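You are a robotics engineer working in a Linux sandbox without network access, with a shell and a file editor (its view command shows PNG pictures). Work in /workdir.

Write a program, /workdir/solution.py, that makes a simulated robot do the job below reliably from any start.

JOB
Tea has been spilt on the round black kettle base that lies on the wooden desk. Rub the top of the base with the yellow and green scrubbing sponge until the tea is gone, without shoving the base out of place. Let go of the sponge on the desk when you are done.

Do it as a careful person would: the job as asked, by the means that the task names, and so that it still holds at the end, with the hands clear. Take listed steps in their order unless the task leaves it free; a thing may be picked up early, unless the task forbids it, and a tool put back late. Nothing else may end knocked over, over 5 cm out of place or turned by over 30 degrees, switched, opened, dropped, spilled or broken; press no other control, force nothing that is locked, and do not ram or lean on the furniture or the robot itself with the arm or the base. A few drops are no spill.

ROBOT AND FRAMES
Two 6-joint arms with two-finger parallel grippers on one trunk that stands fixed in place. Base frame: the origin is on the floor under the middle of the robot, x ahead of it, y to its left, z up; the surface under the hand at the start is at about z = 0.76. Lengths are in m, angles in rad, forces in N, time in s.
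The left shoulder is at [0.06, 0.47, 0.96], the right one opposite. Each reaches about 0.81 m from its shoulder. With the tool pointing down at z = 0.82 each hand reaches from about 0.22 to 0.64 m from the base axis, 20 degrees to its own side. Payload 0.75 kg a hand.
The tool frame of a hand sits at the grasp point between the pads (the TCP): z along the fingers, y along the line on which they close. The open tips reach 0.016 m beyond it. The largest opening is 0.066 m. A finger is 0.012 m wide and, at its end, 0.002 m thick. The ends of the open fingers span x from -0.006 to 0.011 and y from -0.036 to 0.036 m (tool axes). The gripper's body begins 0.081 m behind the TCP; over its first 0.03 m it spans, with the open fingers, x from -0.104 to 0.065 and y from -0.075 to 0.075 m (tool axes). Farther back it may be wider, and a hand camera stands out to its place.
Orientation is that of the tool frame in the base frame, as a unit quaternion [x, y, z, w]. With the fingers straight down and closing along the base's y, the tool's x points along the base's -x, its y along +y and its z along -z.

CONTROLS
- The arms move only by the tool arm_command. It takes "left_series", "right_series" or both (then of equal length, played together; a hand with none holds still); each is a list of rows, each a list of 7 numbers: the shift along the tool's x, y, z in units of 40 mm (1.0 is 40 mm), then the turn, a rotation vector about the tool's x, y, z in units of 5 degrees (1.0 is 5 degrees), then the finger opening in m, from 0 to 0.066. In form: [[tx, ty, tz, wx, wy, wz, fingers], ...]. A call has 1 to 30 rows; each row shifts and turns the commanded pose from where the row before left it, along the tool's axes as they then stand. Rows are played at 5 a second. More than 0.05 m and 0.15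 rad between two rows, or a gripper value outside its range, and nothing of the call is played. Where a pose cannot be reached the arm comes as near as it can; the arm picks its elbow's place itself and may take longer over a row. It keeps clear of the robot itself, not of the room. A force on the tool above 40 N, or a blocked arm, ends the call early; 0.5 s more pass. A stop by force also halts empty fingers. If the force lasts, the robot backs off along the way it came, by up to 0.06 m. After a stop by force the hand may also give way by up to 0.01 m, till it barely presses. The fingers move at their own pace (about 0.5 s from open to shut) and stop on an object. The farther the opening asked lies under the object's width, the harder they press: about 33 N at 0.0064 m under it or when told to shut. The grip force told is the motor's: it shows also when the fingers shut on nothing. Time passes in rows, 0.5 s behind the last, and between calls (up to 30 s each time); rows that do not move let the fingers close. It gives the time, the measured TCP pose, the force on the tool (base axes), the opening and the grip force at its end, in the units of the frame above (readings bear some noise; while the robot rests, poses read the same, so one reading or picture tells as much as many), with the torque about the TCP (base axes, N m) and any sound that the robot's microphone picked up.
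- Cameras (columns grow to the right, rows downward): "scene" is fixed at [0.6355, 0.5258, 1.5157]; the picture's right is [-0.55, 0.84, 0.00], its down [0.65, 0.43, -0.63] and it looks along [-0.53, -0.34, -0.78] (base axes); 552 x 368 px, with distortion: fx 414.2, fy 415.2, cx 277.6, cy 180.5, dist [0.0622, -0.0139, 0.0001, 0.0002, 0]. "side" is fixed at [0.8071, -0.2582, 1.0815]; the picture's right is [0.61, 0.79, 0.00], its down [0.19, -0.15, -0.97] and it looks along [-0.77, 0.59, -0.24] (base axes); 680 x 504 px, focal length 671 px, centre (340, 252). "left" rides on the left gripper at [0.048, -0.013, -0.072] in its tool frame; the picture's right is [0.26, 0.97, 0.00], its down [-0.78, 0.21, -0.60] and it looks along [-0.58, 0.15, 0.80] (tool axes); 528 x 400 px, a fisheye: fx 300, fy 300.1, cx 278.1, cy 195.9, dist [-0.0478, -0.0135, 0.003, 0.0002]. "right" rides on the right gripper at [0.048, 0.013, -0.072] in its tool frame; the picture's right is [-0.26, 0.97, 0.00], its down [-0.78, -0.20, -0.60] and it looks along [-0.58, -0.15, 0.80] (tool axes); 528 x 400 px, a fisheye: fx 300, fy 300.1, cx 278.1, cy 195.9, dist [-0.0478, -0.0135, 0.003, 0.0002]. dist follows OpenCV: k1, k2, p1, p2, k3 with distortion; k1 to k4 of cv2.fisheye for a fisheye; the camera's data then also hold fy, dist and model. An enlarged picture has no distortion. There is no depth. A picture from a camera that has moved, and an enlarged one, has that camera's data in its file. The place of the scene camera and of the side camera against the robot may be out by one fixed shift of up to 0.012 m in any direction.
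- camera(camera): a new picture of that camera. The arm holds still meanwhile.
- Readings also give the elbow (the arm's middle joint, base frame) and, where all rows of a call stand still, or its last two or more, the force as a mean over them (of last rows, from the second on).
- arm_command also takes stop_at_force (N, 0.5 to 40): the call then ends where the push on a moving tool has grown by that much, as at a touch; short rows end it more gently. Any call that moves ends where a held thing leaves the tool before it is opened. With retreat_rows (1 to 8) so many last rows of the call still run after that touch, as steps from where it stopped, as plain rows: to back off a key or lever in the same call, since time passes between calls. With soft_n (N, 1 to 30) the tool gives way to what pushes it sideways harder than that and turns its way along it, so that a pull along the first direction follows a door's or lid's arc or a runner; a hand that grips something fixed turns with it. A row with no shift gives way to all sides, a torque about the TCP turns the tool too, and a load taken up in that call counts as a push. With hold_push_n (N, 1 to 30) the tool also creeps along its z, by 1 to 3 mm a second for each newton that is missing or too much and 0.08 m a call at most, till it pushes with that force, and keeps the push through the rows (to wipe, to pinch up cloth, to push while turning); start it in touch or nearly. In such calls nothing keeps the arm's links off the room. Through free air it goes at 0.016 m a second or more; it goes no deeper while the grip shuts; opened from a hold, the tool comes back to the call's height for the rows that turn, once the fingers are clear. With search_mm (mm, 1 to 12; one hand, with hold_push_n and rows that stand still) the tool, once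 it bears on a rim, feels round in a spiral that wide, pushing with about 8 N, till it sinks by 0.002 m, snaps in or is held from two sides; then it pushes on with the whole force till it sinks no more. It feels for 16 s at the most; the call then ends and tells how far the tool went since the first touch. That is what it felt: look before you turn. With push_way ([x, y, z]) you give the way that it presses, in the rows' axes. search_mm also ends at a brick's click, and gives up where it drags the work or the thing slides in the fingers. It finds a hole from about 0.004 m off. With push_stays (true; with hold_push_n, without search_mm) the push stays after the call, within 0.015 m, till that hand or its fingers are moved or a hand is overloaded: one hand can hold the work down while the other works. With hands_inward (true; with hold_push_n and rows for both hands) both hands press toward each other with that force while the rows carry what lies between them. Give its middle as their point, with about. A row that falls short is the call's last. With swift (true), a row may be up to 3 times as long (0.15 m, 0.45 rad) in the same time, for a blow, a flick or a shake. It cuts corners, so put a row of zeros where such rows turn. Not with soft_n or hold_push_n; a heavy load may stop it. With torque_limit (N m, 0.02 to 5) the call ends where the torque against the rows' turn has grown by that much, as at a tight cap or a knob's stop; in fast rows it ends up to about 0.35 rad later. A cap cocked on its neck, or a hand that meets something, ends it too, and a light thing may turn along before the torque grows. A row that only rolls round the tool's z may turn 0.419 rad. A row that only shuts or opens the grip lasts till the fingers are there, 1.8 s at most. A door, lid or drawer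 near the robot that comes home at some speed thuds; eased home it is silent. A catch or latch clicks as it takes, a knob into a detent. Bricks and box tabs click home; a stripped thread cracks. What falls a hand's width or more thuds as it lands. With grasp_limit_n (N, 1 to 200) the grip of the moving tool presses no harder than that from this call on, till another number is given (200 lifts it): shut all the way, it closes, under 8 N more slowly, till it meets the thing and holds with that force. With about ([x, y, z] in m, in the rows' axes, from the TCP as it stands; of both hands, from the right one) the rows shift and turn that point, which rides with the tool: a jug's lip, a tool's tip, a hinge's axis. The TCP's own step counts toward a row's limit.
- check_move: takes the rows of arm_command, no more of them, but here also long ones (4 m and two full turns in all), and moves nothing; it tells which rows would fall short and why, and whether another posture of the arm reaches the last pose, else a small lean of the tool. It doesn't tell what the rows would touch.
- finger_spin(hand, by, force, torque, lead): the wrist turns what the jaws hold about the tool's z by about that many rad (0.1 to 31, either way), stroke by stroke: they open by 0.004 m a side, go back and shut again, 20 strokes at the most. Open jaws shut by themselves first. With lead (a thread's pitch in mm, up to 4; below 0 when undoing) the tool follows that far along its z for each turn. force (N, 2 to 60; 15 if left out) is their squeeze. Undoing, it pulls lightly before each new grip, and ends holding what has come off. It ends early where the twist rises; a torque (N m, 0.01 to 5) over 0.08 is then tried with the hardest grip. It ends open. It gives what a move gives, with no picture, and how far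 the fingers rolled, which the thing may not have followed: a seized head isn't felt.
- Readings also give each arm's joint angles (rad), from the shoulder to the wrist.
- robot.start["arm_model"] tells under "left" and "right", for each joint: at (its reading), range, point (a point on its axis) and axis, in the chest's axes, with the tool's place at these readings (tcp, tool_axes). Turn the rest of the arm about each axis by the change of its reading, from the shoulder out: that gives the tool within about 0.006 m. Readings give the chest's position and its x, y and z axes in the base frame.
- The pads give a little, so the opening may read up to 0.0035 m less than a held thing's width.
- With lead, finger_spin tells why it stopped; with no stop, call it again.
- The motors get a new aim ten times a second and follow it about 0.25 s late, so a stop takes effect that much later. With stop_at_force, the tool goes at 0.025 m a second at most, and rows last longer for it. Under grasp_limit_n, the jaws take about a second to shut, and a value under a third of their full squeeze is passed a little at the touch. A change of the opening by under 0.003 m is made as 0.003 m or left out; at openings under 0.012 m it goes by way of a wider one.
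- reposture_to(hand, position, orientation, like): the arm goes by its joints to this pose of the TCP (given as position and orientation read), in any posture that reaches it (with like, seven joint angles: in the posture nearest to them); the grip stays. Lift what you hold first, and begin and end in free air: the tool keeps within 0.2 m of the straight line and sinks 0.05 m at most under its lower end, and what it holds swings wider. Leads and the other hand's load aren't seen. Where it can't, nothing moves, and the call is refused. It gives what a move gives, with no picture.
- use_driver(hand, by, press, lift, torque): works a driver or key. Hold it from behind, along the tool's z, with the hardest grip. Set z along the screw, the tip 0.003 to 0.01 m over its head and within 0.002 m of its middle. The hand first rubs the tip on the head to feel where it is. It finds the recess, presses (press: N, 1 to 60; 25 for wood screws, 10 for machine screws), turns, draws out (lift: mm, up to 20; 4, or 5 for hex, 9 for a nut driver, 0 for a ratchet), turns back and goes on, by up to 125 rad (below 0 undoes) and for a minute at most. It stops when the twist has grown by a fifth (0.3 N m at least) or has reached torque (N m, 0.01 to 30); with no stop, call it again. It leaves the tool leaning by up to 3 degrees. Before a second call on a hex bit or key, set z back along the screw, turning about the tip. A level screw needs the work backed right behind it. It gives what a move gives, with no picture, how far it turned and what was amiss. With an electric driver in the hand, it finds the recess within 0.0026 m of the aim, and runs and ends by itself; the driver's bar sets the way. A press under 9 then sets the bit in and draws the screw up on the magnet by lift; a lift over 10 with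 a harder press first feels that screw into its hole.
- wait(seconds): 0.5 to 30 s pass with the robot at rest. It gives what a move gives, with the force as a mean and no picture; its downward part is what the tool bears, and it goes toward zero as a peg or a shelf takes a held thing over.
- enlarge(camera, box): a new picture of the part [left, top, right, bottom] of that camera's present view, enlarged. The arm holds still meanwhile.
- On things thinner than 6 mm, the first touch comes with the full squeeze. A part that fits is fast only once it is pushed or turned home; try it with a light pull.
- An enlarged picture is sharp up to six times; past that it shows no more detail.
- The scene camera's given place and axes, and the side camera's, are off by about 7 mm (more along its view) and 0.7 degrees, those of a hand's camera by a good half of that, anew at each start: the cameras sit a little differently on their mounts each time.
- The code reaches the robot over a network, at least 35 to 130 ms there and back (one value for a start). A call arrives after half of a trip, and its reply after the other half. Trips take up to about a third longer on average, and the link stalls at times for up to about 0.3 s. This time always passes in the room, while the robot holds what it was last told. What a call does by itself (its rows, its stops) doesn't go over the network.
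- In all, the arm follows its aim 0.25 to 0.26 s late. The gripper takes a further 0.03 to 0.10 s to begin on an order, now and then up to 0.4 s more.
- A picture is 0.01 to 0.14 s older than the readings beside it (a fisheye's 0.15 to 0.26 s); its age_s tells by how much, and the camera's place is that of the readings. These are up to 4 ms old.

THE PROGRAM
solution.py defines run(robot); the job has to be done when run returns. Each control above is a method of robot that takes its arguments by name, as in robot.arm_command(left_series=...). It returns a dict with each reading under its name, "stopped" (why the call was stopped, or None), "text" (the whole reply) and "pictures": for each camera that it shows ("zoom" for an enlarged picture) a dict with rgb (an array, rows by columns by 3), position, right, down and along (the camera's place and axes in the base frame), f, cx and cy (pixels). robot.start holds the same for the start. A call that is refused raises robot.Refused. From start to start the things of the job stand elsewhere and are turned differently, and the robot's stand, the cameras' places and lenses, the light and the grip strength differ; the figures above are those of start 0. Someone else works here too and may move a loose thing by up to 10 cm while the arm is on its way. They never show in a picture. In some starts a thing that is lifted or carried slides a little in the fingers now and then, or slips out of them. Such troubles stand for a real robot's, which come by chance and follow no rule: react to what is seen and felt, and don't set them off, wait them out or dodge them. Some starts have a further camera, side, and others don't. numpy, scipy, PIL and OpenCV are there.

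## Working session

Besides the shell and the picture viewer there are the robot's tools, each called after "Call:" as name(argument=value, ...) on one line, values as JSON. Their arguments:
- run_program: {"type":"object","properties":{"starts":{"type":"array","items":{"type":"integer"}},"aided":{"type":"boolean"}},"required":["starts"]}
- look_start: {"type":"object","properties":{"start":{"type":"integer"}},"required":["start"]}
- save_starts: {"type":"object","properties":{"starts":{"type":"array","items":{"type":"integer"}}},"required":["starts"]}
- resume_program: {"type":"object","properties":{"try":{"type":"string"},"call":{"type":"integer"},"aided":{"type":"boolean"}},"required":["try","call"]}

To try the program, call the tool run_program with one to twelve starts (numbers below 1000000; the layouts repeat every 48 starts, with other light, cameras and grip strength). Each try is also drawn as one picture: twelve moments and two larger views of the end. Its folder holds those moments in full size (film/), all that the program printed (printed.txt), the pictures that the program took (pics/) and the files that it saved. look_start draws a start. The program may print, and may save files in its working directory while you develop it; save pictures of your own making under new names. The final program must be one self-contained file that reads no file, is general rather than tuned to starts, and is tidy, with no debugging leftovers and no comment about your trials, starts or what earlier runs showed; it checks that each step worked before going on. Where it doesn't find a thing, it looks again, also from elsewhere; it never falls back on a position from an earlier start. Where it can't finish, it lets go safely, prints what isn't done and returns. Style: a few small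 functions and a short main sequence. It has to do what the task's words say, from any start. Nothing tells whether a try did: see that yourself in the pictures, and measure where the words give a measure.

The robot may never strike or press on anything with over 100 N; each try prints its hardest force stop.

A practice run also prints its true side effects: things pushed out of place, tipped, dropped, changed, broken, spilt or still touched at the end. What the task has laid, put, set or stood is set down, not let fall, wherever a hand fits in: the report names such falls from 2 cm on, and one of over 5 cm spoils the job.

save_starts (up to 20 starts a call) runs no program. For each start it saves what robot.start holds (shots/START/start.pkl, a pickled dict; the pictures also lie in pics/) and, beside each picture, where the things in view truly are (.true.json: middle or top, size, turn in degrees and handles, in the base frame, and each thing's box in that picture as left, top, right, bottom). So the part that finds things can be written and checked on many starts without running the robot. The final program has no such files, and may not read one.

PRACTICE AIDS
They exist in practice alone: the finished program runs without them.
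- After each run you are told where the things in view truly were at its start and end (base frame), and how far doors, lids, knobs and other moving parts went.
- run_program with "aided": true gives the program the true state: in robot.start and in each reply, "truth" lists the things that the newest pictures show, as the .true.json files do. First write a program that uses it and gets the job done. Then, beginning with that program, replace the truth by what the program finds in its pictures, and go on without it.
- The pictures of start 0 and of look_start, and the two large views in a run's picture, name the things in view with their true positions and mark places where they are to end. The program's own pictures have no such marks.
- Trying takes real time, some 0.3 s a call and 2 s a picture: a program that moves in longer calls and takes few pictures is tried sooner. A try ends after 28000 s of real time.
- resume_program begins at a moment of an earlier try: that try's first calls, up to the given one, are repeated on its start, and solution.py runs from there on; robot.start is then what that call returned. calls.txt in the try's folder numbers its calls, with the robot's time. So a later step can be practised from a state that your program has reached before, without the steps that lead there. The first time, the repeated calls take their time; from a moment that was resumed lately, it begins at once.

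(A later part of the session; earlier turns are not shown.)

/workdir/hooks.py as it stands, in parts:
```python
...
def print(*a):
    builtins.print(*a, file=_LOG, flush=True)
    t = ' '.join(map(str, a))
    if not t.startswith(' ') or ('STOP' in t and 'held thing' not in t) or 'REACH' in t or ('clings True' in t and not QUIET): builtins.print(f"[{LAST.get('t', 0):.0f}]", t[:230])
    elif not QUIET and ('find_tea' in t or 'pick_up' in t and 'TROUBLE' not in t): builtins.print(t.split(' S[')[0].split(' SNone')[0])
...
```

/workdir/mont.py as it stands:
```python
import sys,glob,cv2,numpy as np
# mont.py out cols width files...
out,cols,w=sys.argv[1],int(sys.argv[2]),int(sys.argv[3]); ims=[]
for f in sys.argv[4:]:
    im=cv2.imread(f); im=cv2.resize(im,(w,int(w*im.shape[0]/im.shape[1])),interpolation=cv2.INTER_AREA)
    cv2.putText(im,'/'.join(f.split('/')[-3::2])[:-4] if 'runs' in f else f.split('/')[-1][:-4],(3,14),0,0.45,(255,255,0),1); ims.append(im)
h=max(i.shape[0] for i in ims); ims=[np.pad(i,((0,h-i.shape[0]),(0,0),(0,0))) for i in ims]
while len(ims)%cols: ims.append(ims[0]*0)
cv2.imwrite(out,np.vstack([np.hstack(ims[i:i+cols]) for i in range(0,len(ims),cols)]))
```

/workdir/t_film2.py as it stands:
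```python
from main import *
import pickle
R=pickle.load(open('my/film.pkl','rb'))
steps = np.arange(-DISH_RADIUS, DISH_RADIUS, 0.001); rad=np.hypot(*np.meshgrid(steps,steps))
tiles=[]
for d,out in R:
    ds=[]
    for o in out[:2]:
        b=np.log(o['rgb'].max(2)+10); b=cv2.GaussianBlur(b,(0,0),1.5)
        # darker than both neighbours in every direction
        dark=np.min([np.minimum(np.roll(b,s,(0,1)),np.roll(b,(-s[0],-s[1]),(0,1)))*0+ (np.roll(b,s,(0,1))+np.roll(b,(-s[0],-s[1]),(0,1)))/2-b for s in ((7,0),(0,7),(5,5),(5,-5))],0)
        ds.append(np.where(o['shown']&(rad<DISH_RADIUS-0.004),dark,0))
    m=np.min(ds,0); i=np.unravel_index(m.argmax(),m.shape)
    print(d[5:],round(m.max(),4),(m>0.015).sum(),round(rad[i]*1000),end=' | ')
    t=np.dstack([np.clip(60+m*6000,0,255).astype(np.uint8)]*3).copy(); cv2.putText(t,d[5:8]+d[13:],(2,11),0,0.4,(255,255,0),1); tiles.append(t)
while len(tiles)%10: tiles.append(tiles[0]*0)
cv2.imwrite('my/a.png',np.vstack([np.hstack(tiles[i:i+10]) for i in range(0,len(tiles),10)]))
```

Call:
run_program(starts=[20046,30000,30049,30098,30147,30196,30245,30295,30344,30393,30442,30492])

```text
start 20046: the program ran to its end; ended at 180 s after 126 calls; force stops 0; side effects: none; picture: runs/044_start20046/film.png
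truly, at the start (base frame, m): sponge middle [0.395, -0.134, 0.776]; kettle base middle [0.54, 0.17, 0.771], turned -90.0 degrees; gooseneck holder middle [0.593, 0.439, 0.801], turned -90.0 degrees; iron cord middle [0.704, 0.178, 0.795]; solder reel middle [0.662, -0.16, 0.796], turned -90.0 degrees; driver board middle [0.655, -0.26, 0.764], turned -82.0 degrees; soldering iron middle [0.691, 0.513, 0.869], turned -6.0 degrees; soldering station power switch middle [0.71, -0.104, 0.819], turned to -12.0 degrees (shut -12.0, open 12.0); parts bag middle [0.735, 0.34, 0.77], turned -75.0 degrees; lithium cell middle [0.648, -0.381, 0.769], turned -85.0 degrees; usb stick middle [0.634, 0.499, 0.764], turned 110.0 degrees; soldering station heat dial middle [0.706, -0.066, 0.788], turned to 0.0 degrees (shut 0.0, open 180.0); needle-nose pliers middle [0.556, 0.548, 0.765], turned -140.0 degrees; flux brush middle [0.615, -0.46, 0.769], turned -90.0 degrees; small measuring cup middle [0.725, 0.465, 0.785], turned -90.0 degrees; plywood tag middle [0.745, -0.27, 0.762], turned -96.0 degrees
truly, at the end (base frame, m): sponge middle [0.427, 0.035, 0.776]; gooseneck holder middle [0.593, 0.439, 0.801], turned -90.0 degrees; needle-nose pliers middle [0.556, 0.548, 0.765], turned -140.0 degrees; flux brush middle [0.615, -0.46, 0.769], turned -90.0 degrees
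truly, parts that move: soldering station power switch turns from -12 (shut) to 12 (open) degrees: -12 at the start, -12 to -12 on the way, -12 at the end; soldering station heat dial turns from 0 (shut) to 180 (open) degrees: 0 at the start, 0 to 0 on the way, 0 at the end; cordless drill trigger slides from 0 (shut) to 8 (open) mm: -0 at the start, -0 to -0 on the way, -0 at the end; test cradle clamp turns from 0 (shut) to 105 (open) degrees: 105 at the start, 105 to 105 on the way, 105 at the end; drill chuck turns from 0 (shut) to 360 (open) degrees: -0 at the start, -0 to -0 on the way, -0 at the end
The tea is gone and the sponge lies on the desk.

start 30000: the program ran to its end; ended at 126 s after 95 calls; force stops 0; side effects: none; picture: runs/044_start30000/film.png
truly, at the start (base frame, m): sponge middle [0.297, 0.082, 0.776]; lithium cell middle [0.498, -0.031, 0.769], turned -85.0 degrees; flux brush middle [0.465, -0.11, 0.769], turned -90.0 degrees; driver board middle [0.505, 0.09, 0.764], turned -82.0 degrees; test cradle clamp middle [0.55, -0.143, 0.847], turned to 105.0 degrees (shut 0.0, open 105.0); lithium cell middle [0.561, -0.041, 0.769], turned -85.0 degrees; solder reel middle [0.512, 0.19, 0.796], turned -90.0 degrees; kettle base middle [0.39, 0.52, 0.771], turned -90.0 degrees; plywood tag middle [0.595, 0.08, 0.762], turned -96.0 degrees; soldering station power switch middle [0.56, 0.246, 0.819], turned to -12.0 degrees (shut -12.0, open 12.0); soldering station heat dial middle [0.556, 0.284, 0.788], turned to 0.0 degrees (shut 0.0, open 180.0); test cradle middle [0.555, -0.21, 0.776], turned -90.0 degrees; black banana plug middle [0.593, -0.19, 0.793], turned -90.0 degrees; black test lead middle [0.612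, -0.149, 0.775]; iron cord middle [0.554, 0.528, 0.795]; bench power supply volts dial middle [0.644, -0.188, 0.822], turned to 0.0 degrees (shut 0.0, open 270.0)
truly, at the end (base frame, m): sponge middle [0.332, 0.184, 0.776]; kettle base middle [0.39, 0.52, 0.771], turned -90.0 degrees; tweezers middle [0.47, -0.485, 0.763], turned -2.0 degrees; sensor board middle [0.485, -0.36, 0.764], turned -85.0 degrees; spliced lead middle [0.51, -0.55, 0.764], turned -80.0 degrees; iron cord middle [0.554, 0.528, 0.795]; blinker board middle [0.55, -0.38, 0.764], turned -102.0 degrees; soldering station power switch middle [0.56, 0.246, 0.819], turned to -12.0 degrees (shut -12.0, open 12.0); soldering station heat dial middle [0.556, 0.284, 0.788], turned to 0.0 degrees (shut 0.0, open 180.0); solder reel middle [0.512, 0.19, 0.796], turned -90.0 degrees; test cradle clamp middle [0.55, -0.143, 0.847], turned to 105.0 degrees (shut 0.0, open 105.0); wire reel middle [0.62, -0.48, 0.774], turned -90.0 degrees; heat gun middle [0.575, -0.685, 0.857], turned -90.0 degrees
truly, parts that move: test cradle clamp turns from 0 (shut) to 105 (open) degrees: 105 at the start, 105 to 105 on the way, 105 at the end; soldering station power switch turns from -12 (shut) to 12 (open) degrees: -12 at the start, -12 to -12 on the way, -12 at the end; soldering station heat dial turns from 0 (shut) to 180 (open) degrees: 0 at the start, 0 to 0 on the way, 0 at the end; bench power supply volts dial turns from 0 (shut) to 270 (open) degrees: 0 at the start, 0 to 0 on the way, 0 at the end; cordless drill trigger slides from 0 (shut) to 8 (open) mm: -0 at the start, -0 to -0 on the way, -0 at the end
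The tea is gone and the sponge lies on the desk.

start 30049: the program ran to its end; ended at 186 s after 133 calls; force stops 0; side effects: none; picture: runs/044_start30049/film.png
truly, at the start (base frame, m): sponge middle [0.381, -0.045, 0.776]; kettle base middle [0.39, 0.17, 0.771], turned -90.0 degrees; soldering station power switch middle [0.56, -0.104, 0.819], turned to -12.0 degrees (shut -12.0, open 12.0); solder reel middle [0.512, -0.16, 0.796], turned -90.0 degrees; iron cord middle [0.554, 0.178, 0.795]; soldering station heat dial middle [0.556, -0.066, 0.788], turned to 0.0 degrees (shut 0.0, open 180.0); driver board middle [0.505, -0.26, 0.764], turned -82.0 degrees; soldering station middle [0.623, -0.06, 0.805], turned -90.0 degrees; parts bag middle [0.585, 0.34, 0.77], turned -75.0 degrees; soldering iron middle [0.541, 0.513, 0.869], turned -6.0 degrees; gooseneck holder middle [0.443, 0.439, 0.801], turned -90.0 degrees; plywood tag middle [0.595, -0.27, 0.762], turned -96.0 degrees; lithium cell middle [0.498, -0.381, 0.769], turned -85.0 degrees; cordless drill trigger middle [0.69, 0.407, 0.935], slid to -0.0 (shut 0.0, open 0.008); cordless drill middle [0.69, 0.384, 0.885], turned 180.0 degrees; usb stick middle [0.484, 0.499, 0.764], turned 110.0 degrees
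truly, at the end (base frame, m): sponge middle [0.375, 0.002, 0.776]; gooseneck holder middle [0.443, 0.439, 0.801], turned -90.0 degrees; soldering iron middle [0.541, 0.513, 0.869], turned -6.0 degrees; needle-nose pliers middle [0.406, 0.548, 0.765], turned -140.0 degrees; flux brush middle [0.465, -0.46, 0.769], turned -90.0 degrees; test cradle clamp middle [0.55, -0.493, 0.847], turned to 105.0 degrees (shut 0.0, open 105.0); screwdriver middle [0.616, 0.556, 1.055], turned -90.0 degrees; usb stick middle [0.484, 0.499, 0.764], turned 110.0 degrees; lithium cell middle [0.498, -0.381, 0.769], turned -85.0 degrees; paint marker middle [0.616, 0.597, 1.021], turned -90.0 degrees; needle-nose pliers middle [0.607, 0.635, 1.026], turned -88.0 degrees; kettle base middle [0.39, 0.17, 0.771], turned -90.0 degrees; driver board middle [0.505, -0.26, 0.764], turned -82.0 degrees; lithium cell middle [0.561, -0.391, 0.769], turned -85.0 degrees; small measuring cup middle [0.575, 0.465, 0.785], turned -90.0 degrees; iron stand middle [0.553, 0.568, 0.826], turned -90.0 degrees
truly, parts that move: soldering station power switch turns from -12 (shut) to 12 (open) degrees: -12 at the start, -12 to -12 on the way, -12 at the end; soldering station heat dial turns from 0 (shut) to 180 (open) degrees: 0 at the start, 0 to 0 on the way, 0 at the end; cordless drill trigger slides from 0 (shut) to 8 (open) mm: -0 at the start, -0 to -0 on the way, -0 at the end; test cradle clamp turns from 0 (shut) to 105 (open) degrees: 105 at the start, 105 to 105 on the way, 105 at the end; drill chuck turns from 0 (shut) to 360 (open) degrees: -0 at the start, -0 to -0 on the way, -0 at the end
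The tea is gone and the sponge lies on the desk.

start 30098: the program ran to its end; ended at 170 s after 128 calls; force stops 0; side effects: none; picture: runs/044_start30098/film.png
truly, at the start (base frame, m): sponge middle [0.288, -0.133, 0.776]; kettle base middle [0.39, 0.17, 0.771], turned -90.0 degrees; iron cord middle [0.554, 0.178, 0.795]; solder reel middle [0.512, -0.16, 0.796], turned -90.0 degrees; soldering station power switch middle [0.56, -0.104, 0.819], turned to -12.0 degrees (shut -12.0, open 12.0); soldering station heat dial middle [0.556, -0.066, 0.788], turned to 0.0 degrees (shut 0.0, open 180.0); parts bag middle [0.585, 0.34, 0.77], turned -75.0 degrees; gooseneck holder middle [0.443, 0.439, 0.801], turned -90.0 degrees; driver board middle [0.505, -0.26, 0.764], turned -82.0 degrees; soldering iron middle [0.541, 0.513, 0.869], turned -6.0 degrees; soldering station middle [0.623, -0.06, 0.805], turned -90.0 degrees; usb stick middle [0.484, 0.499, 0.764], turned 110.0 degrees; small measuring cup middle [0.575, 0.465, 0.785], turned -90.0 degrees; cordless drill middle [0.69, 0.384, 0.885], turned 180.0 degrees; cordless drill trigger middle [0.69, 0.407, 0.935], slid to -0.0 (shut 0.0, open 0.008); plywood tag middle [0.595, -0.27, 0.762], turned -96.0 degrees
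truly, at the end (base frame, m): sponge middle [0.339, 0.002, 0.776]; gooseneck holder middle [0.443, 0.439, 0.801], turned -90.0 degrees; soldering iron middle [0.541, 0.513, 0.869], turned -6.0 degrees; needle-nose pliers middle [0.406, 0.548, 0.765], turned -140.0 degrees; flux brush middle [0.465, -0.46, 0.769], turned -90.0 degrees; test cradle clamp middle [0.55, -0.493, 0.847], turned to 105.0 degrees (shut 0.0, open 105.0); usb stick middle [0.484, 0.499, 0.764], turned 110.0 degrees; lithium cell middle [0.498, -0.381, 0.769], turned -85.0 degrees; kettle base middle [0.39, 0.17, 0.771], turned -90.0 degrees; small measuring cup middle [0.575, 0.465, 0.785], turned -90.0 degrees; lithium cell middle [0.561, -0.391, 0.769], turned -85.0 degrees; driver board middle [0.505, -0.26, 0.764], turned -82.0 degrees; iron stand middle [0.553, 0.568, 0.826], turned -90.0 degrees; test cradle middle [0.555, -0.56, 0.776], turned -90.0 degrees; parts bag middle [0.585, 0.34, 0.77], turned -75.0 degrees; black banana plug middle [0.593, -0.54, 0.793], turned -90.0 degrees
truly, parts that move: soldering station power switch turns from -12 (shut) to 12 (open) degrees: -12 at the start, -12 to -12 on the way, -12 at the end; soldering station heat dial turns from 0 (shut) to 180 (open) degrees: 0 at the start, 0 to 0 on the way, 0 at the end; cordless drill trigger slides from 0 (shut) to 8 (open) mm: -0 at the start, -0 to -0 on the way, -0 at the end; test cradle clamp turns from 0 (shut) to 105 (open) degrees: 105 at the start, 105 to 105 on the way, 105 at the end; bench power supply volts dial turns from 0 (shut) to 270 (open) degrees: 0 at the start, 0 to 0 on the way, 0 at the end; drill chuck turns from 0 (shut) to 360 (open) degrees: -0 at the start, -0 to -0 on the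 way, -0 at the end; small monitor power switch turns from -12 (shut) to 12 (open) degrees: -12 at the start, -12 to -12 on the way, -12 at the end
The tea is gone and the sponge lies on the desk.

start 30147: the program ran to its end; ended at 128 s after 103 calls; force stops 0; side effects: none; picture: runs/044_start30147/film.png
truly, at the start (base frame, m): sponge middle [0.29, 0.03, 0.776]; kettle base middle [0.44, 0.12, 0.771], turned -90.0 degrees; soldering station power switch middle [0.61, -0.154, 0.819], turned to -12.0 degrees (shut -12.0, open 12.0); gooseneck holder middle [0.493, 0.389, 0.801], turned -90.0 degrees; solder reel middle [0.562, -0.21, 0.796], turned -90.0 degrees; soldering station heat dial middle [0.606, -0.116, 0.788], turned to 0.0 degrees (shut 0.0, open 180.0); soldering iron middle [0.591, 0.463, 0.869], turned -6.0 degrees; iron cord middle [0.604, 0.128, 0.795]; driver board middle [0.555, -0.31, 0.764], turned -82.0 degrees; parts bag middle [0.635, 0.29, 0.77], turned -75.0 degrees; soldering station middle [0.673, -0.11, 0.805], turned -90.0 degrees; usb stick middle [0.534, 0.449, 0.764], turned 110.0 degrees; needle-nose pliers middle [0.456, 0.498, 0.765], turned -140.0 degrees; screwdriver middle [0.666, 0.506, 1.055], turned -90.0 degrees; small measuring cup middle [0.625, 0.415, 0.785], turned -90.0 degrees; cordless drill trigger middle [0.74, 0.357, 0.935], slid to -0.0 (shut 0.0, open 0.008)
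truly, at the end (base frame, m): sponge middle [0.286, 0.112, 0.776]; gooseneck holder middle [0.493, 0.389, 0.801], turned -90.0 degrees; needle-nose pliers middle [0.456, 0.498, 0.765], turned -140.0 degrees; soldering iron middle [0.591, 0.463, 0.869], turned -6.0 degrees; flux brush middle [0.515, -0.51, 0.769], turned -90.0 degrees; usb stick middle [0.534, 0.449, 0.764], turned 110.0 degrees; lithium cell middle [0.548, -0.431, 0.769], turned -85.0 degrees; test cradle clamp middle [0.6, -0.543, 0.847], turned to 105.0 degrees (shut 0.0, open 105.0); driver board middle [0.555, -0.31, 0.764], turned -82.0 degrees; iron stand middle [0.603, 0.518, 0.826], turned -90.0 degrees; lithium cell middle [0.611, -0.441, 0.769], turned -85.0 degrees; small measuring cup middle [0.625, 0.415, 0.785], turned -90.0 degrees; kettle base middle [0.44, 0.12, 0.771], turned -90.0 degrees
truly, parts that move: soldering station power switch turns from -12 (shut) to 12 (open) degrees: -12 at the start, -12 to -12 on the way, -12 at the end; soldering station heat dial turns from 0 (shut) to 180 (open) degrees: 0 at the start, 0 to 0 on the way, 0 at the end; cordless drill trigger slides from 0 (shut) to 8 (open) mm: -0 at the start, -0 to -0 on the way, -0 at the end; test cradle clamp turns from 0 (shut) to 105 (open) degrees: 105 at the start, 105 to 105 on the way, 105 at the end; drill chuck turns from 0 (shut) to 360 (open) degrees: -0 at the start, -0 to -0 on the way, -0 at the end; small monitor power switch turns from -12 (shut) to 12 (open) degrees: -12 at the start, -12 to -12 on the way, -12 at the end; cell charger test button slides from 0 (shut) to 3 (open) mm: -0 at the start, -0 to -0 on the way, -0 at the end
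The tea is gone and the sponge lies on the desk.

start 30196: the program ran to its end; ended at 177 s after 122 calls; force stops 0; side effects: none; picture: runs/044_start30196/film.png
truly, at the start (base frame, m): sponge middle [0.414, -0.027, 0.776]; kettle base middle [0.44, 0.17, 0.771], turned -90.0 degrees; iron cord middle [0.604, 0.177, 0.795]; gooseneck holder middle [0.493, 0.439, 0.801], turned -90.0 degrees; soldering iron middle [0.591, 0.513, 0.869], turned -6.0 degrees; solder reel middle [0.562, -0.16, 0.796], turned -90.0 degrees; soldering station power switch middle [0.61, -0.104, 0.819], turned to -12.0 degrees (shut -12.0, open 12.0); soldering station heat dial middle [0.606, -0.066, 0.788], turned to 0.0 degrees (shut 0.0, open 180.0); parts bag middle [0.635, 0.34, 0.77], turned -75.0 degrees; driver board middle [0.555, -0.26, 0.764], turned -82.0 degrees; screwdriver middle [0.667, 0.556, 1.055], turned -90.0 degrees; cordless drill trigger middle [0.74, 0.407, 0.935], slid to -0.0 (shut 0.0, open 0.008); usb stick middle [0.534, 0.499, 0.764], turned 110.0 degrees
truly, at the end (base frame, m): sponge middle [0.348, 0.029, 0.776]; gooseneck holder middle [0.493, 0.439, 0.801], turned -90.0 degrees; soldering iron middle [0.591, 0.513, 0.869], turned -6.0 degrees; needle-nose pliers middle [0.456, 0.548, 0.765], turned -140.0 degrees; flux brush middle [0.515, -0.46, 0.769], turned -90.0 degrees; usb stick middle [0.534, 0.499, 0.764], turned 110.0 degrees; test cradle clamp middle [0.6, -0.493, 0.847], turned to 105.0 degrees (shut 0.0, open 105.0); lithium cell middle [0.548, -0.381, 0.769], turned -85.0 degrees; kettle base middle [0.44, 0.17, 0.771], turned -90.0 degrees; driver board middle [0.555, -0.26, 0.764], turned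 -82.0 degrees; lithium cell middle [0.61, -0.391, 0.769], turned -85.0 degrees
truly, parts that move: soldering station power switch turns from -12 (shut) to 12 (open) degrees: -12 at the start, -12 to -12 on the way, -12 at the end; soldering station heat dial turns from 0 (shut) to 180 (open) degrees: 0 at the start, 0 to 0 on the way, 0 at the end; cordless drill trigger slides from 0 (shut) to 8 (open) mm: -0 at the start, -0 to -0 on the way, -0 at the end; test cradle clamp turns from 0 (shut) to 105 (open) degrees: 105 at the start, 105 to 105 on the way, 105 at the end
The tea is gone and the sponge lies on the desk.

start 30245: the program ran to its end; ended at 187 s after 129 calls; force stops 0; side effects: none; picture: runs/044_start30245/film.png
truly, at the start (base frame, m): sponge middle [0.284, -0.046, 0.776]; kettle base middle [0.39, 0.12, 0.771], turned -90.0 degrees; iron cord middle [0.554, 0.128, 0.795]; gooseneck holder middle [0.443, 0.389, 0.801], turned -90.0 degrees; parts bag middle [0.585, 0.29, 0.77], turned -75.0 degrees; soldering station power switch middle [0.56, -0.154, 0.819], turned to -12.0 degrees (shut -12.0, open 12.0); soldering iron middle [0.541, 0.463, 0.869], turned -6.0 degrees; solder reel middle [0.512, -0.21, 0.796], turned -90.0 degrees; soldering station heat dial middle [0.556, -0.116, 0.788], turned to 0.0 degrees (shut 0.0, open 180.0); usb stick middle [0.484, 0.449, 0.764], turned 110.0 degrees; cordless drill trigger middle [0.69, 0.357, 0.935], slid to -0.0 (shut 0.0, open 0.008); cordless drill middle [0.69, 0.334, 0.885], turned 180.0 degrees; driver board middle [0.505, -0.31, 0.764], turned -82.0 degrees; soldering station middle [0.623, -0.11, 0.805], turned -90.0 degrees; needle-nose pliers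 middle [0.406, 0.498, 0.765], turned -140.0 degrees; plywood tag middle [0.595, -0.32, 0.762], turned -96.0 degrees
truly, at the end (base frame, m): sponge middle [0.332, -0.018, 0.776]; gooseneck holder middle [0.443, 0.389, 0.801], turned -90.0 degrees; soldering iron middle [0.541, 0.463, 0.869], turned -6.0 degrees; needle-nose pliers middle [0.406, 0.498, 0.765], turned -140.0 degrees; flux brush middle [0.465, -0.51, 0.769], turned -90.0 degrees; usb stick middle [0.484, 0.449, 0.764], turned 110.0 degrees; lithium cell middle [0.498, -0.431, 0.769], turned -85.0 degrees; test cradle clamp middle [0.55, -0.543, 0.847], turned to 105.0 degrees (shut 0.0, open 105.0); driver board middle [0.505, -0.31, 0.764], turned -82.0 degrees; iron stand middle [0.553, 0.518, 0.826], turned -90.0 degrees; lithium cell middle [0.561, -0.441, 0.769], turned -85.0 degrees; small measuring cup middle [0.575, 0.415, 0.785], turned -90.0 degrees; solder reel middle [0.512, -0.21, 0.796], turned -90.0 degrees; grey tool tub middle [0.662, 0.575, 0.988], turned -90.0 degrees; kettle base middle [0.39, 0.12, 0.771], turned -90.0 degrees; small top drawer middle [0.653, 0.575, 0.903], slid to 0.0 (shut 0.0, open 0.085)
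truly, parts that move: soldering station power switch turns from -12 (shut) to 12 (open) degrees: -12 at the start, -12 to -12 on the way, -12 at the end; soldering station heat dial turns from 0 (shut) to 180 (open) degrees: 0 at the start, 0 to 0 on the way, 0 at the end; cordless drill trigger slides from 0 (shut) to 8 (open) mm: -0 at the start, -0 to -0 on the way, -0 at the end; test cradle clamp turns from 0 (shut) to 105 (open) degrees: 105 at the start, 105 to 105 on the way, 105 at the end; drill chuck turns from 0 (shut) to 360 (open) degrees: -0 at the start, -0 to -0 on the way, -0 at the end; small top drawer slides from 0 (shut) to 85 (open) mm: 0 at the start, 0 to 0 on the way, 0 at the end
The tea is gone and the sponge lies on the desk.

start 30295: the program ran to its end; ended at 220 s after 177 calls; force stops 0; side effects: none; picture: runs/044_start30295/film.png
truly, at the start (base frame, m): sponge middle [0.28, -0.049, 0.776]; soldering station power switch middle [0.56, -0.104, 0.819], turned to -12.0 degrees (shut -12.0, open 12.0); soldering iron middle [0.541, 0.513, 0.869], turned -6.0 degrees; solder reel middle [0.512, -0.16, 0.796], turned -90.0 degrees; soldering station heat dial middle [0.556, -0.066, 0.788], turned to 0.0 degrees (shut 0.0, open 180.0); screwdriver middle [0.617, 0.556, 1.055], turned -90.0 degrees; gooseneck holder middle [0.443, 0.439, 0.801], turned -90.0 degrees; kettle base middle [0.39, 0.17, 0.771], turned -90.0 degrees; cordless drill trigger middle [0.69, 0.407, 0.935], slid to -0.0 (shut 0.0, open 0.008); drill chuck middle [0.69, 0.477, 0.982], turned to -0.0 degrees (shut 0.0, open 360.0); soldering station middle [0.623, -0.06, 0.805], turned -90.0 degrees; driver board middle [0.505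, -0.26, 0.764], turned -82.0 degrees; screwdriver middle [0.664, 0.563, 1.036], turned -90.0 degrees; parts bag middle [0.585, 0.34, 0.77], turned -75.0 degrees; cordless drill middle [0.69, 0.384, 0.885], turned 180.0 degrees; iron cord middle [0.554, 0.177, 0.795]
truly, at the end (base frame, m): sponge middle [0.31, 0.022, 0.776]; gooseneck holder middle [0.443, 0.439, 0.801], turned -90.0 degrees; soldering iron middle [0.541, 0.513, 0.869], turned -6.0 degrees; needle-nose pliers middle [0.406, 0.548, 0.765], turned -140.0 degrees; flux brush middle [0.465, -0.46, 0.769], turned -90.0 degrees; test cradle clamp middle [0.55, -0.493, 0.847], turned to 105.0 degrees (shut 0.0, open 105.0); usb stick middle [0.484, 0.499, 0.764], turned 110.0 degrees; lithium cell middle [0.498, -0.381, 0.769], turned -85.0 degrees; kettle base middle [0.39, 0.17, 0.771], turned -90.0 degrees; lithium cell middle [0.56, -0.391, 0.769], turned -85.0 degrees; driver board middle [0.505, -0.26, 0.764], turned -82.0 degrees; iron stand middle [0.553, 0.568, 0.826], turned -90.0 degrees; test cradle middle [0.555, -0.56, 0.776], turned -90.0 degrees; parts bag middle [0.585, 0.34, 0.77], turned -75.0 degrees; black banana plug middle [0.593, -0.54, 0.793], turned -90.0 degrees; grey tool tub middle [0.662, 0.625, 0.988], turned -90.0 degrees
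truly, parts that move: soldering station power switch turns from -12 (shut) to 12 (open) degrees: -12 at the start, -12 to -12 on the way, -12 at the end; soldering station heat dial turns from 0 (shut) to 180 (open) degrees: 0 at the start, 0 to 0 on the way, 0 at the end; cordless drill trigger slides from 0 (shut) to 8 (open) mm: -0 at the start, -0 to -0 on the way, -0 at the end; drill chuck turns from 0 (shut) to 360 (open) degrees: -0 at the start, -0 to -0 on the way, -0 at the end; test cradle clamp turns from 0 (shut) to 105 (open) degrees: 105 at the start, 105 to 105 on the way, 105 at the end
The tea is gone and the sponge lies on the desk.

start 30344: the program ran to its end; ended at 189 s after 130 calls; force stops 0; side effects: none; picture: runs/044_start30344/film.png
truly, at the start (base frame, m): sponge middle [0.285, -0.2, 0.776]; driver board middle [0.555, -0.26, 0.764], turned -82.0 degrees; solder reel middle [0.562, -0.16, 0.796], turned -90.0 degrees; kettle base middle [0.44, 0.17, 0.771], turned -90.0 degrees; soldering station power switch middle [0.61, -0.104, 0.819], turned to -12.0 degrees (shut -12.0, open 12.0); lithium cell middle [0.548, -0.381, 0.769], turned -85.0 degrees; flux brush middle [0.515, -0.46, 0.769], turned -90.0 degrees; plywood tag middle [0.645, -0.27, 0.762], turned -96.0 degrees; lithium cell middle [0.611, -0.391, 0.769], turned -85.0 degrees; iron cord middle [0.604, 0.178, 0.795]; test cradle clamp middle [0.6, -0.493, 0.847], turned to 105.0 degrees (shut 0.0, open 105.0); soldering station middle [0.673, -0.06, 0.805], turned -90.0 degrees; cell charger test button middle [0.74, -0.425, 0.797], slid to -0.0 (shut 0.0, open 0.003); gooseneck holder middle [0.493, 0.439, 0.801], turned -90.0 degrees
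truly, at the end (base frame, m): sponge middle [0.367, 0.011, 0.776]; gooseneck holder middle [0.493, 0.439, 0.801], turned -90.0 degrees; needle-nose pliers middle [0.456, 0.548, 0.765], turned -140.0 degrees; flux brush middle [0.515, -0.46, 0.769], turned -90.0 degrees; usb stick middle [0.534, 0.499, 0.764], turned 110.0 degrees; test cradle clamp middle [0.6, -0.493, 0.847], turned to 105.0 degrees (shut 0.0, open 105.0); lithium cell middle [0.548, -0.381, 0.769], turned -85.0 degrees; kettle base middle [0.44, 0.17, 0.771], turned -90.0 degrees; driver board middle [0.555, -0.26, 0.764], turned -82.0 degrees; lithium cell middle [0.611, -0.391, 0.769], turned -85.0 degrees
truly, parts that move: soldering station power switch turns from -12 (shut) to 12 (open) degrees: -12 at the start, -12 to -12 on the way, -12 at the end; test cradle clamp turns from 0 (shut) to 105 (open) degrees: 105 at the start, 105 to 105 on the way, 105 at the end; cell charger test button slides from 0 (shut) to 3 (open) mm: -0 at the start, -0 to -0 on the way, -0 at the end; cordless drill trigger slides from 0 (shut) to 8 (open) mm: -0 at the start, -0 to -0 on the way, -0 at the end; soldering station heat dial turns from 0 (shut) to 180 (open) degrees: 0 at the start, 0 to 0 on the way, 0 at the end; drill chuck turns from 0 (shut) to 360 (open) degrees: -0 at the start, -0 to -0 on the way, -0 at the end
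The tea is gone and the sponge lies on the desk.

start 30393: the program ran to its end; ended at 191 s after 127 calls; force stops 0; side effects: none; picture: runs/044_start30393/film.png
truly, at the start (base frame, m): sponge middle [0.431, -0.13, 0.776]; kettle base middle [0.44, 0.17, 0.771], turned -90.0 degrees; solder reel middle [0.562, -0.16, 0.796], turned -90.0 degrees; soldering station power switch middle [0.61, -0.104, 0.819], turned to -12.0 degrees (shut -12.0, open 12.0); driver board middle [0.555, -0.26, 0.764], turned -82.0 degrees; iron cord middle [0.604, 0.178, 0.795]; soldering station heat dial middle [0.606, -0.066, 0.788], turned to 0.0 degrees (shut 0.0, open 180.0); lithium cell middle [0.548, -0.381, 0.769], turned -85.0 degrees; soldering station middle [0.673, -0.06, 0.805], turned -90.0 degrees; plywood tag middle [0.645, -0.27, 0.762], turned -96.0 degrees; gooseneck holder middle [0.493, 0.439, 0.801], turned -90.0 degrees; parts bag middle [0.635, 0.34, 0.77], turned -75.0 degrees; soldering iron middle [0.591, 0.513, 0.869], turned -6.0 degrees; flux brush middle [0.515, -0.46, 0.769], turned -90.0 degrees; lithium cell middle [0.611, -0.391, 0.769], turned -85.0 degrees; usb stick middle [0.534, 0.499, 0.764], turned 110.0 degrees
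truly, at the end (base frame, m): sponge middle [0.397, 0.005, 0.776]; gooseneck holder middle [0.493, 0.439, 0.801], turned -90.0 degrees; soldering iron middle [0.591, 0.513, 0.869], turned -6.0 degrees; needle-nose pliers middle [0.456, 0.548, 0.765], turned -140.0 degrees; flux brush middle [0.515, -0.46, 0.769], turned -90.0 degrees; test cradle clamp middle [0.6, -0.493, 0.847], turned to 105.0 degrees (shut 0.0, open 105.0); usb stick middle [0.534, 0.499, 0.764], turned 110.0 degrees; lithium cell middle [0.548, -0.381, 0.769], turned -85.0 degrees; screwdriver middle [0.666, 0.556, 1.055], turned -90.0 degrees; kettle base middle [0.44, 0.17, 0.771], turned -90.0 degrees; driver board middle [0.555, -0.26, 0.764], turned -82.0 degrees; lithium cell middle [0.611, -0.391, 0.769], turned -85.0 degrees; small measuring cup middle [0.625, 0.465, 0.785], turned -90.0 degrees
truly, parts that move: soldering station power switch turns from -12 (shut) to 12 (open) degrees: -12 at the start, -12 to -12 on the way, -12 at the end; soldering station heat dial turns from 0 (shut) to 180 (open) degrees: 0 at the start, 0 to 0 on the way, 0 at the end; test cradle clamp turns from 0 (shut) to 105 (open) degrees: 105 at the start, 105 to 105 on the way, 105 at the end; cordless drill trigger slides from 0 (shut) to 8 (open) mm: -0 at the start, -0 to -0 on the way, -0 at the end
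The tea is gone and the sponge lies on the desk.

start 30442: the program ran to its end; ended at 174 s after 123 calls; force stops 0; side effects: none; picture: runs/044_start30442/film.png
truly, at the start (base frame, m): sponge middle [0.311, -0.174, 0.776]; solder reel middle [0.562, -0.16, 0.796], turned -90.0 degrees; kettle base middle [0.44, 0.17, 0.771], turned -90.0 degrees; driver board middle [0.555, -0.26, 0.764], turned -82.0 degrees; soldering station power switch middle [0.61, -0.104, 0.819], turned to -12.0 degrees (shut -12.0, open 12.0); lithium cell middle [0.548, -0.381, 0.769], turned -85.0 degrees; plywood tag middle [0.645, -0.27, 0.762], turned -96.0 degrees; flux brush middle [0.515, -0.46, 0.769], turned -90.0 degrees; iron cord middle [0.604, 0.177, 0.795]; lithium cell middle [0.61, -0.391, 0.769], turned -85.0 degrees; soldering station middle [0.673, -0.06, 0.805], turned -90.0 degrees; test cradle clamp middle [0.6, -0.493, 0.847], turned to 105.0 degrees (shut 0.0, open 105.0); gooseneck holder middle [0.493, 0.439, 0.801], turned -90.0 degrees; parts bag middle [0.635, 0.34, 0.77], turned -75.0 degrees
truly, at the end (base frame, m): sponge middle [0.381, 0.009, 0.776]; gooseneck holder middle [0.493, 0.439, 0.801], turned -90.0 degrees; soldering iron middle [0.591, 0.513, 0.869], turned -6.0 degrees; needle-nose pliers middle [0.456, 0.548, 0.765], turned -140.0 degrees; flux brush middle [0.515, -0.46, 0.769], turned -90.0 degrees; usb stick middle [0.534, 0.499, 0.764], turned 110.0 degrees; test cradle clamp middle [0.6, -0.493, 0.847], turned to 105.0 degrees (shut 0.0, open 105.0); lithium cell middle [0.548, -0.381, 0.769], turned -85.0 degrees; kettle base middle [0.44, 0.17, 0.771], turned -90.0 degrees; driver board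 middle [0.555, -0.26, 0.764], turned -82.0 degrees; lithium cell middle [0.61, -0.391, 0.769], turned -85.0 degrees; small measuring cup middle [0.625, 0.465, 0.785], turned -90.0 degrees
truly, parts that move: soldering station power switch turns from -12 (shut) to 12 (open) degrees: -12 at the start, -12 to -12 on the way, -12 at the end; test cradle clamp turns from 0 (shut) to 105 (open) degrees: 105 at the start, 105 to 105 on the way, 105 at the end; cordless drill trigger slides from 0 (shut) to 8 (open) mm: -0 at the start, -0 to -0 on the way, -0 at the end; soldering station heat dial turns from 0 (shut) to 180 (open) degrees: 0 at the start, 0 to 0 on the way, 0 at the end; drill chuck turns from 0 (shut) to 360 (open) degrees: -0 at the start, -0 to -0 on the way, -0 at the end
The tea is gone and the sponge lies on the desk.

start 30492: the program ran to its end; ended at 181 s after 129 calls; force stops 0; side effects: none; picture: runs/044_start30492/film.png
truly, at the start (base frame, m): sponge middle [0.352, -0.158, 0.776]; kettle base middle [0.49, 0.12, 0.771], turned -90.0 degrees; iron cord middle [0.654, 0.128, 0.795]; gooseneck holder middle [0.543, 0.389, 0.801], turned -90.0 degrees; parts bag middle [0.685, 0.29, 0.77], turned -75.0 degrees; solder reel middle [0.612, -0.21, 0.796], turned -90.0 degrees; soldering station power switch middle [0.66, -0.154, 0.819], turned to -12.0 degrees (shut -12.0, open 12.0); soldering station heat dial middle [0.656, -0.116, 0.788], turned to 0.0 degrees (shut 0.0, open 180.0); soldering iron middle [0.641, 0.463, 0.869], turned -6.0 degrees; driver board middle [0.605, -0.31, 0.764], turned -82.0 degrees; soldering station middle [0.723, -0.11, 0.805], turned -90.0 degrees; needle-nose pliers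 middle [0.506, 0.498, 0.765], turned -140.0 degrees
truly, at the end (base frame, m): sponge middle [0.369, -0.005, 0.776]; needle-nose pliers middle [0.506, 0.498, 0.765], turned -140.0 degrees; gooseneck holder middle [0.543, 0.389, 0.801], turned -90.0 degrees; soldering iron middle [0.641, 0.463, 0.869], turned -6.0 degrees; flux brush middle [0.565, -0.51, 0.769], turned -90.0 degrees; usb stick middle [0.584, 0.449, 0.764], turned 110.0 degrees; lithium cell middle [0.598, -0.431, 0.769], turned -85.0 degrees; test cradle clamp middle [0.65, -0.543, 0.847], turned to 105.0 degrees (shut 0.0, open 105.0)
truly, parts that move: soldering station power switch turns from -12 (shut) to 12 (open) degrees: -12 at the start, -12 to -12 on the way, -12 at the end; soldering station heat dial turns from 0 (shut) to 180 (open) degrees: 0 at the start, 0 to 0 on the way, 0 at the end; cordless drill trigger slides from 0 (shut) to 8 (open) mm: -0 at the start, -0 to -0 on the way, -0 at the end; test cradle clamp turns from 0 (shut) to 105 (open) degrees: 105 at the start, 105 to 105 on the way, 105 at the end; drill chuck turns from 0 (shut) to 360 (open) degrees: -0 at the start, -0 to -0 on the way, -0 at the end
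The tea is gone and the sponge lies on the desk.
```

```bash
cd /workdir && cp solution.py my/final_v2.py && python3 check.py 044 && cp my/a.png my/b.png && python3 t_film.py 044 && python3 t_film2.py && python3 - <<'EOF'
import cv2,numpy as np
a,b=cv2.imread('/workdir/my/a.png'),cv2.imread('/workdir/my/b.png')
a=np.pad(a,((0,0),(0,b.shape[1]-a.shape[1]),(0,0))); cv2.imwrite('/workdir/my/a.png',np.vstack([b,a]))
EOF
```

```text
044_start30147 base shift mm 2.0 ['015', '109', '113']
044_start30000 base shift mm 0.8 ['015', '101', '105']
044_start30196 base shift mm 1.4 ['015', '135', '138']
044_start20046 base shift mm 0.4 ['014', '139', '142']
044_start30098 base shift mm 0.4 ['011', '140', '143']
044_start30492 base shift mm 0.5 ['011', '141', '144']
044_start30393 base shift mm 1.0 ['015', '141', '144']
044_start30049 base shift mm 0.2 ['015', '148', '151']
044_start30245 base shift mm 0.7 ['015', '143', '146']
044_start30442 base shift mm 1.4 ['014', '136', '139']
044_start30344 base shift mm 0.8 ['014', '144', '147']
044_start30295 base shift mm 1.0 ['015', '193', '197']
12
044_start20046 0.0084 0 62 | 044_start30000 0.0165 1 71 | 044_start30049 0.0103 0 60 | 044_start30098 0.0093 0 55 | 044_start30147 0.0178 3 52 | 044_start30196 0.012 0 71 | 044_start30245 0.011 0 43 | 044_start30295 0.0105 0 59 | 044_start30344 0.0161 3 57 | 044_start30393 0.0217 23 50 | 044_start30442 0.0188 8 62 | 044_start30492 0.0084 0 45 | 
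```

View /workdir/my/a.png

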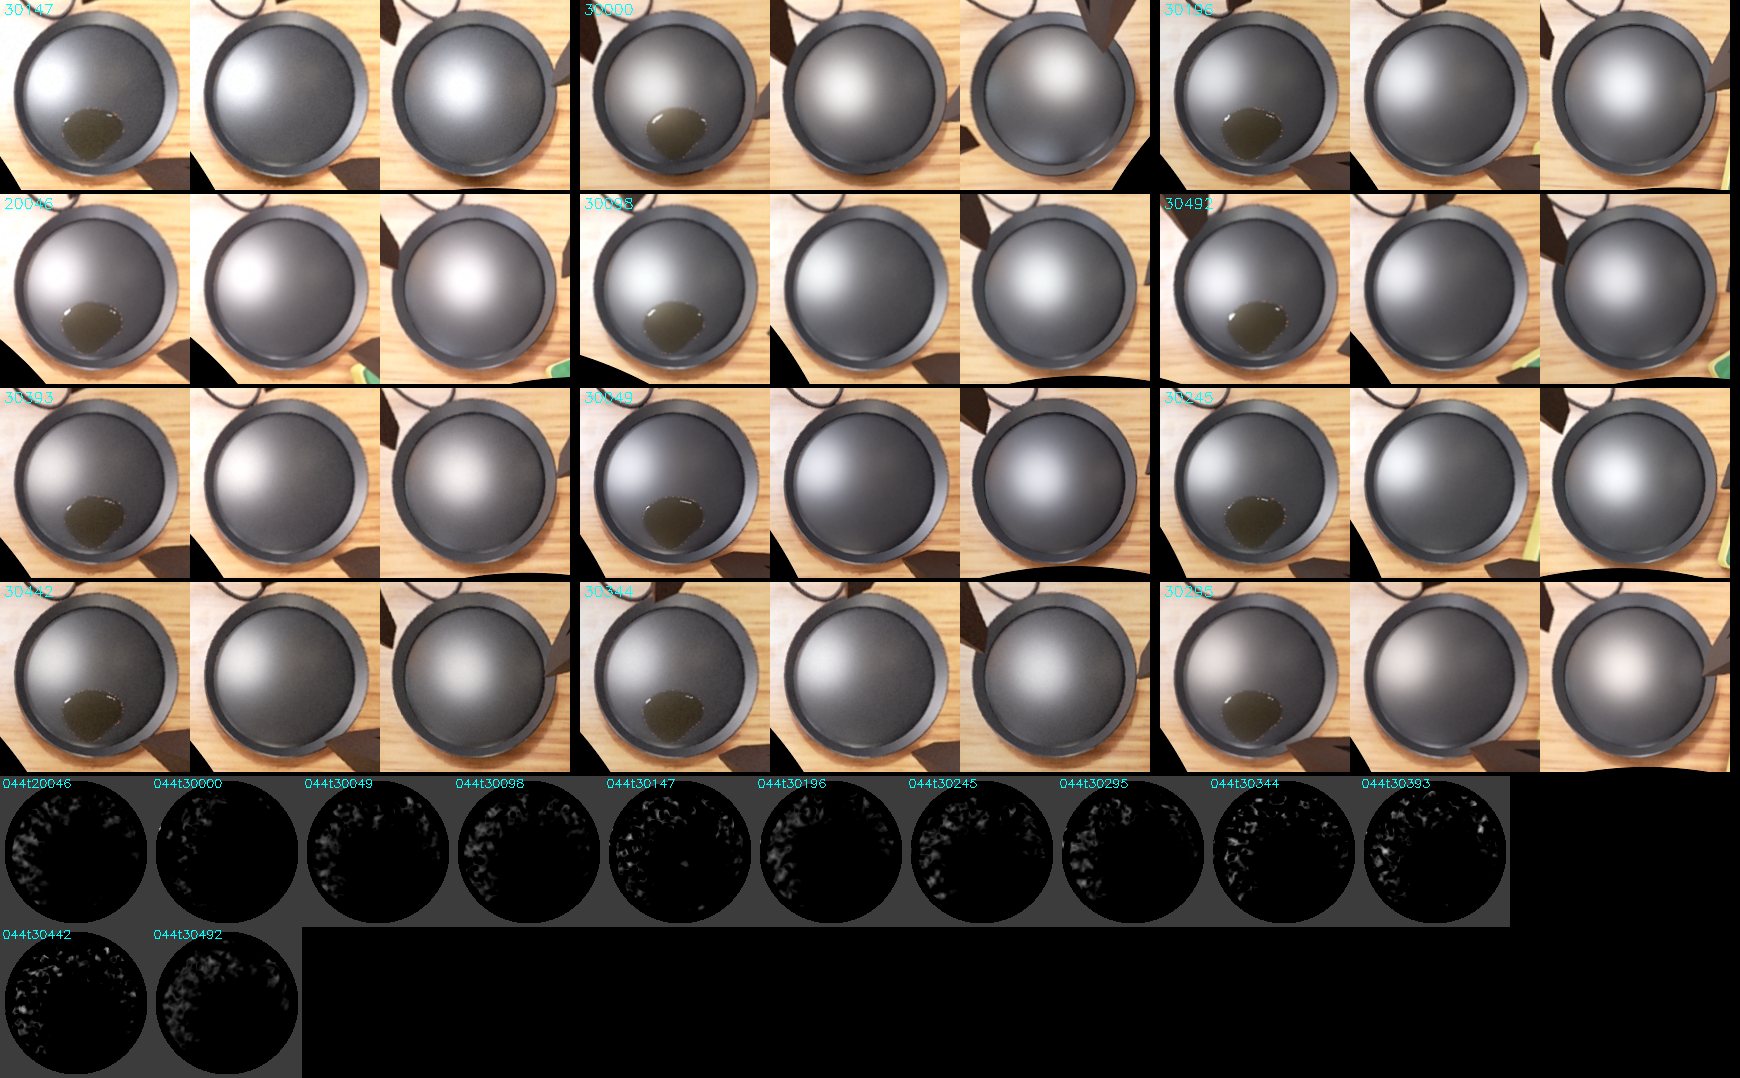

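View /workdir/runs/044_start30295/film.png

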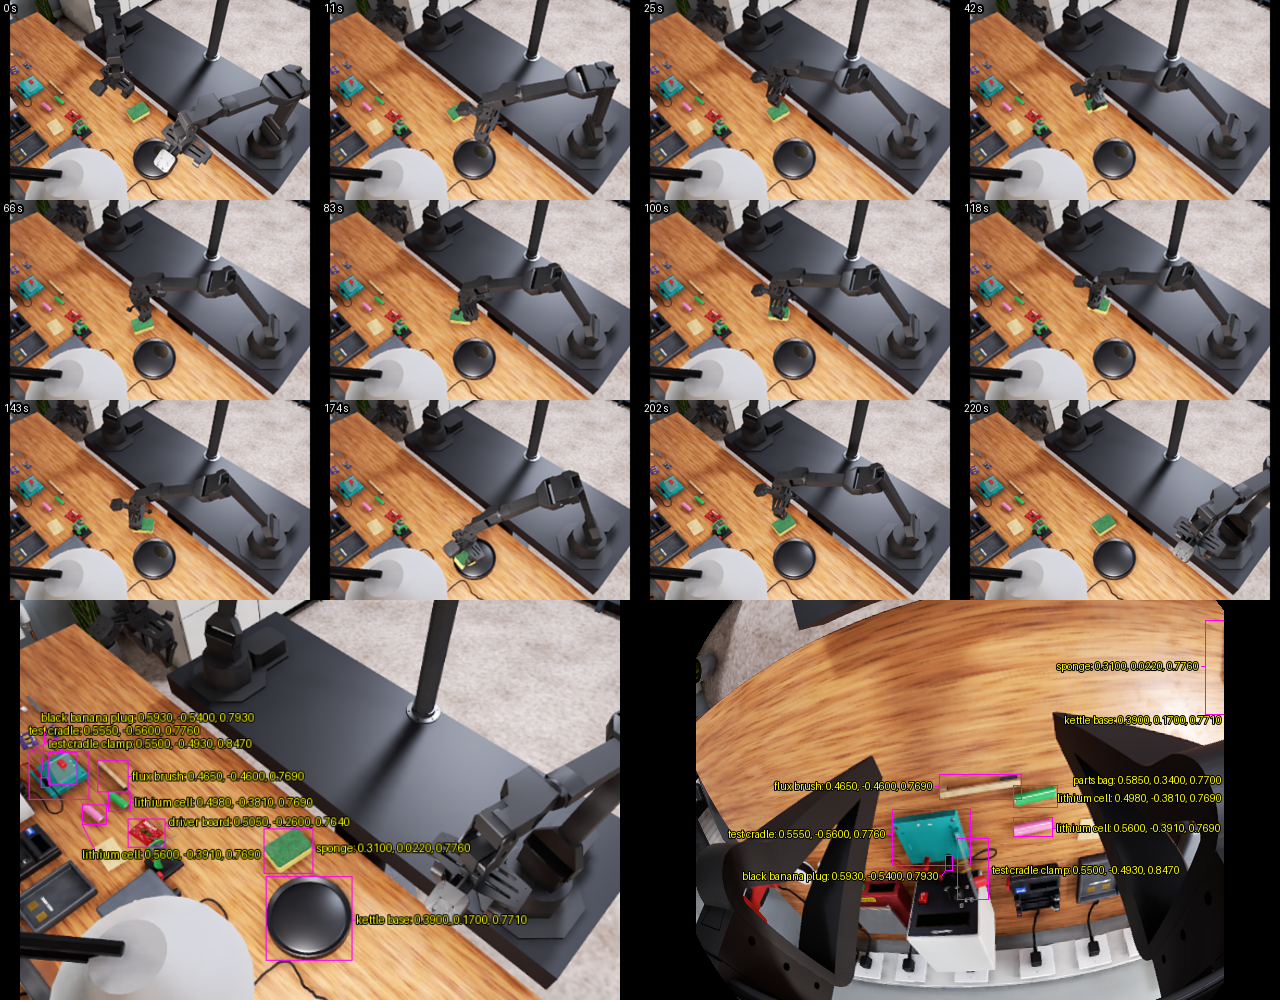

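```bash
cd /workdir && python3 mont.py my/b.png 8 220 $(ls runs/044_start30295/pics/*_left.png | sed -n 7,38p); python3 -c "
print([48*(900+7*i)+l for i,l in enumerate((13,14,15,16,17,18,19,20,21,24,29,31))]); print([48*(2000+131*i)+l for i,l in enumerate((32,33,34,35,36,37,38,39,40,41,42,44))])"
```

```text
[43213, 43550, 43887, 44224, 44561, 44898, 45235, 45572, 45909, 46248, 46589, 46927]
[96032, 102321, 108610, 114899, 121188, 127477, 133766, 140055, 146344, 152633, 158922, 165212]
```

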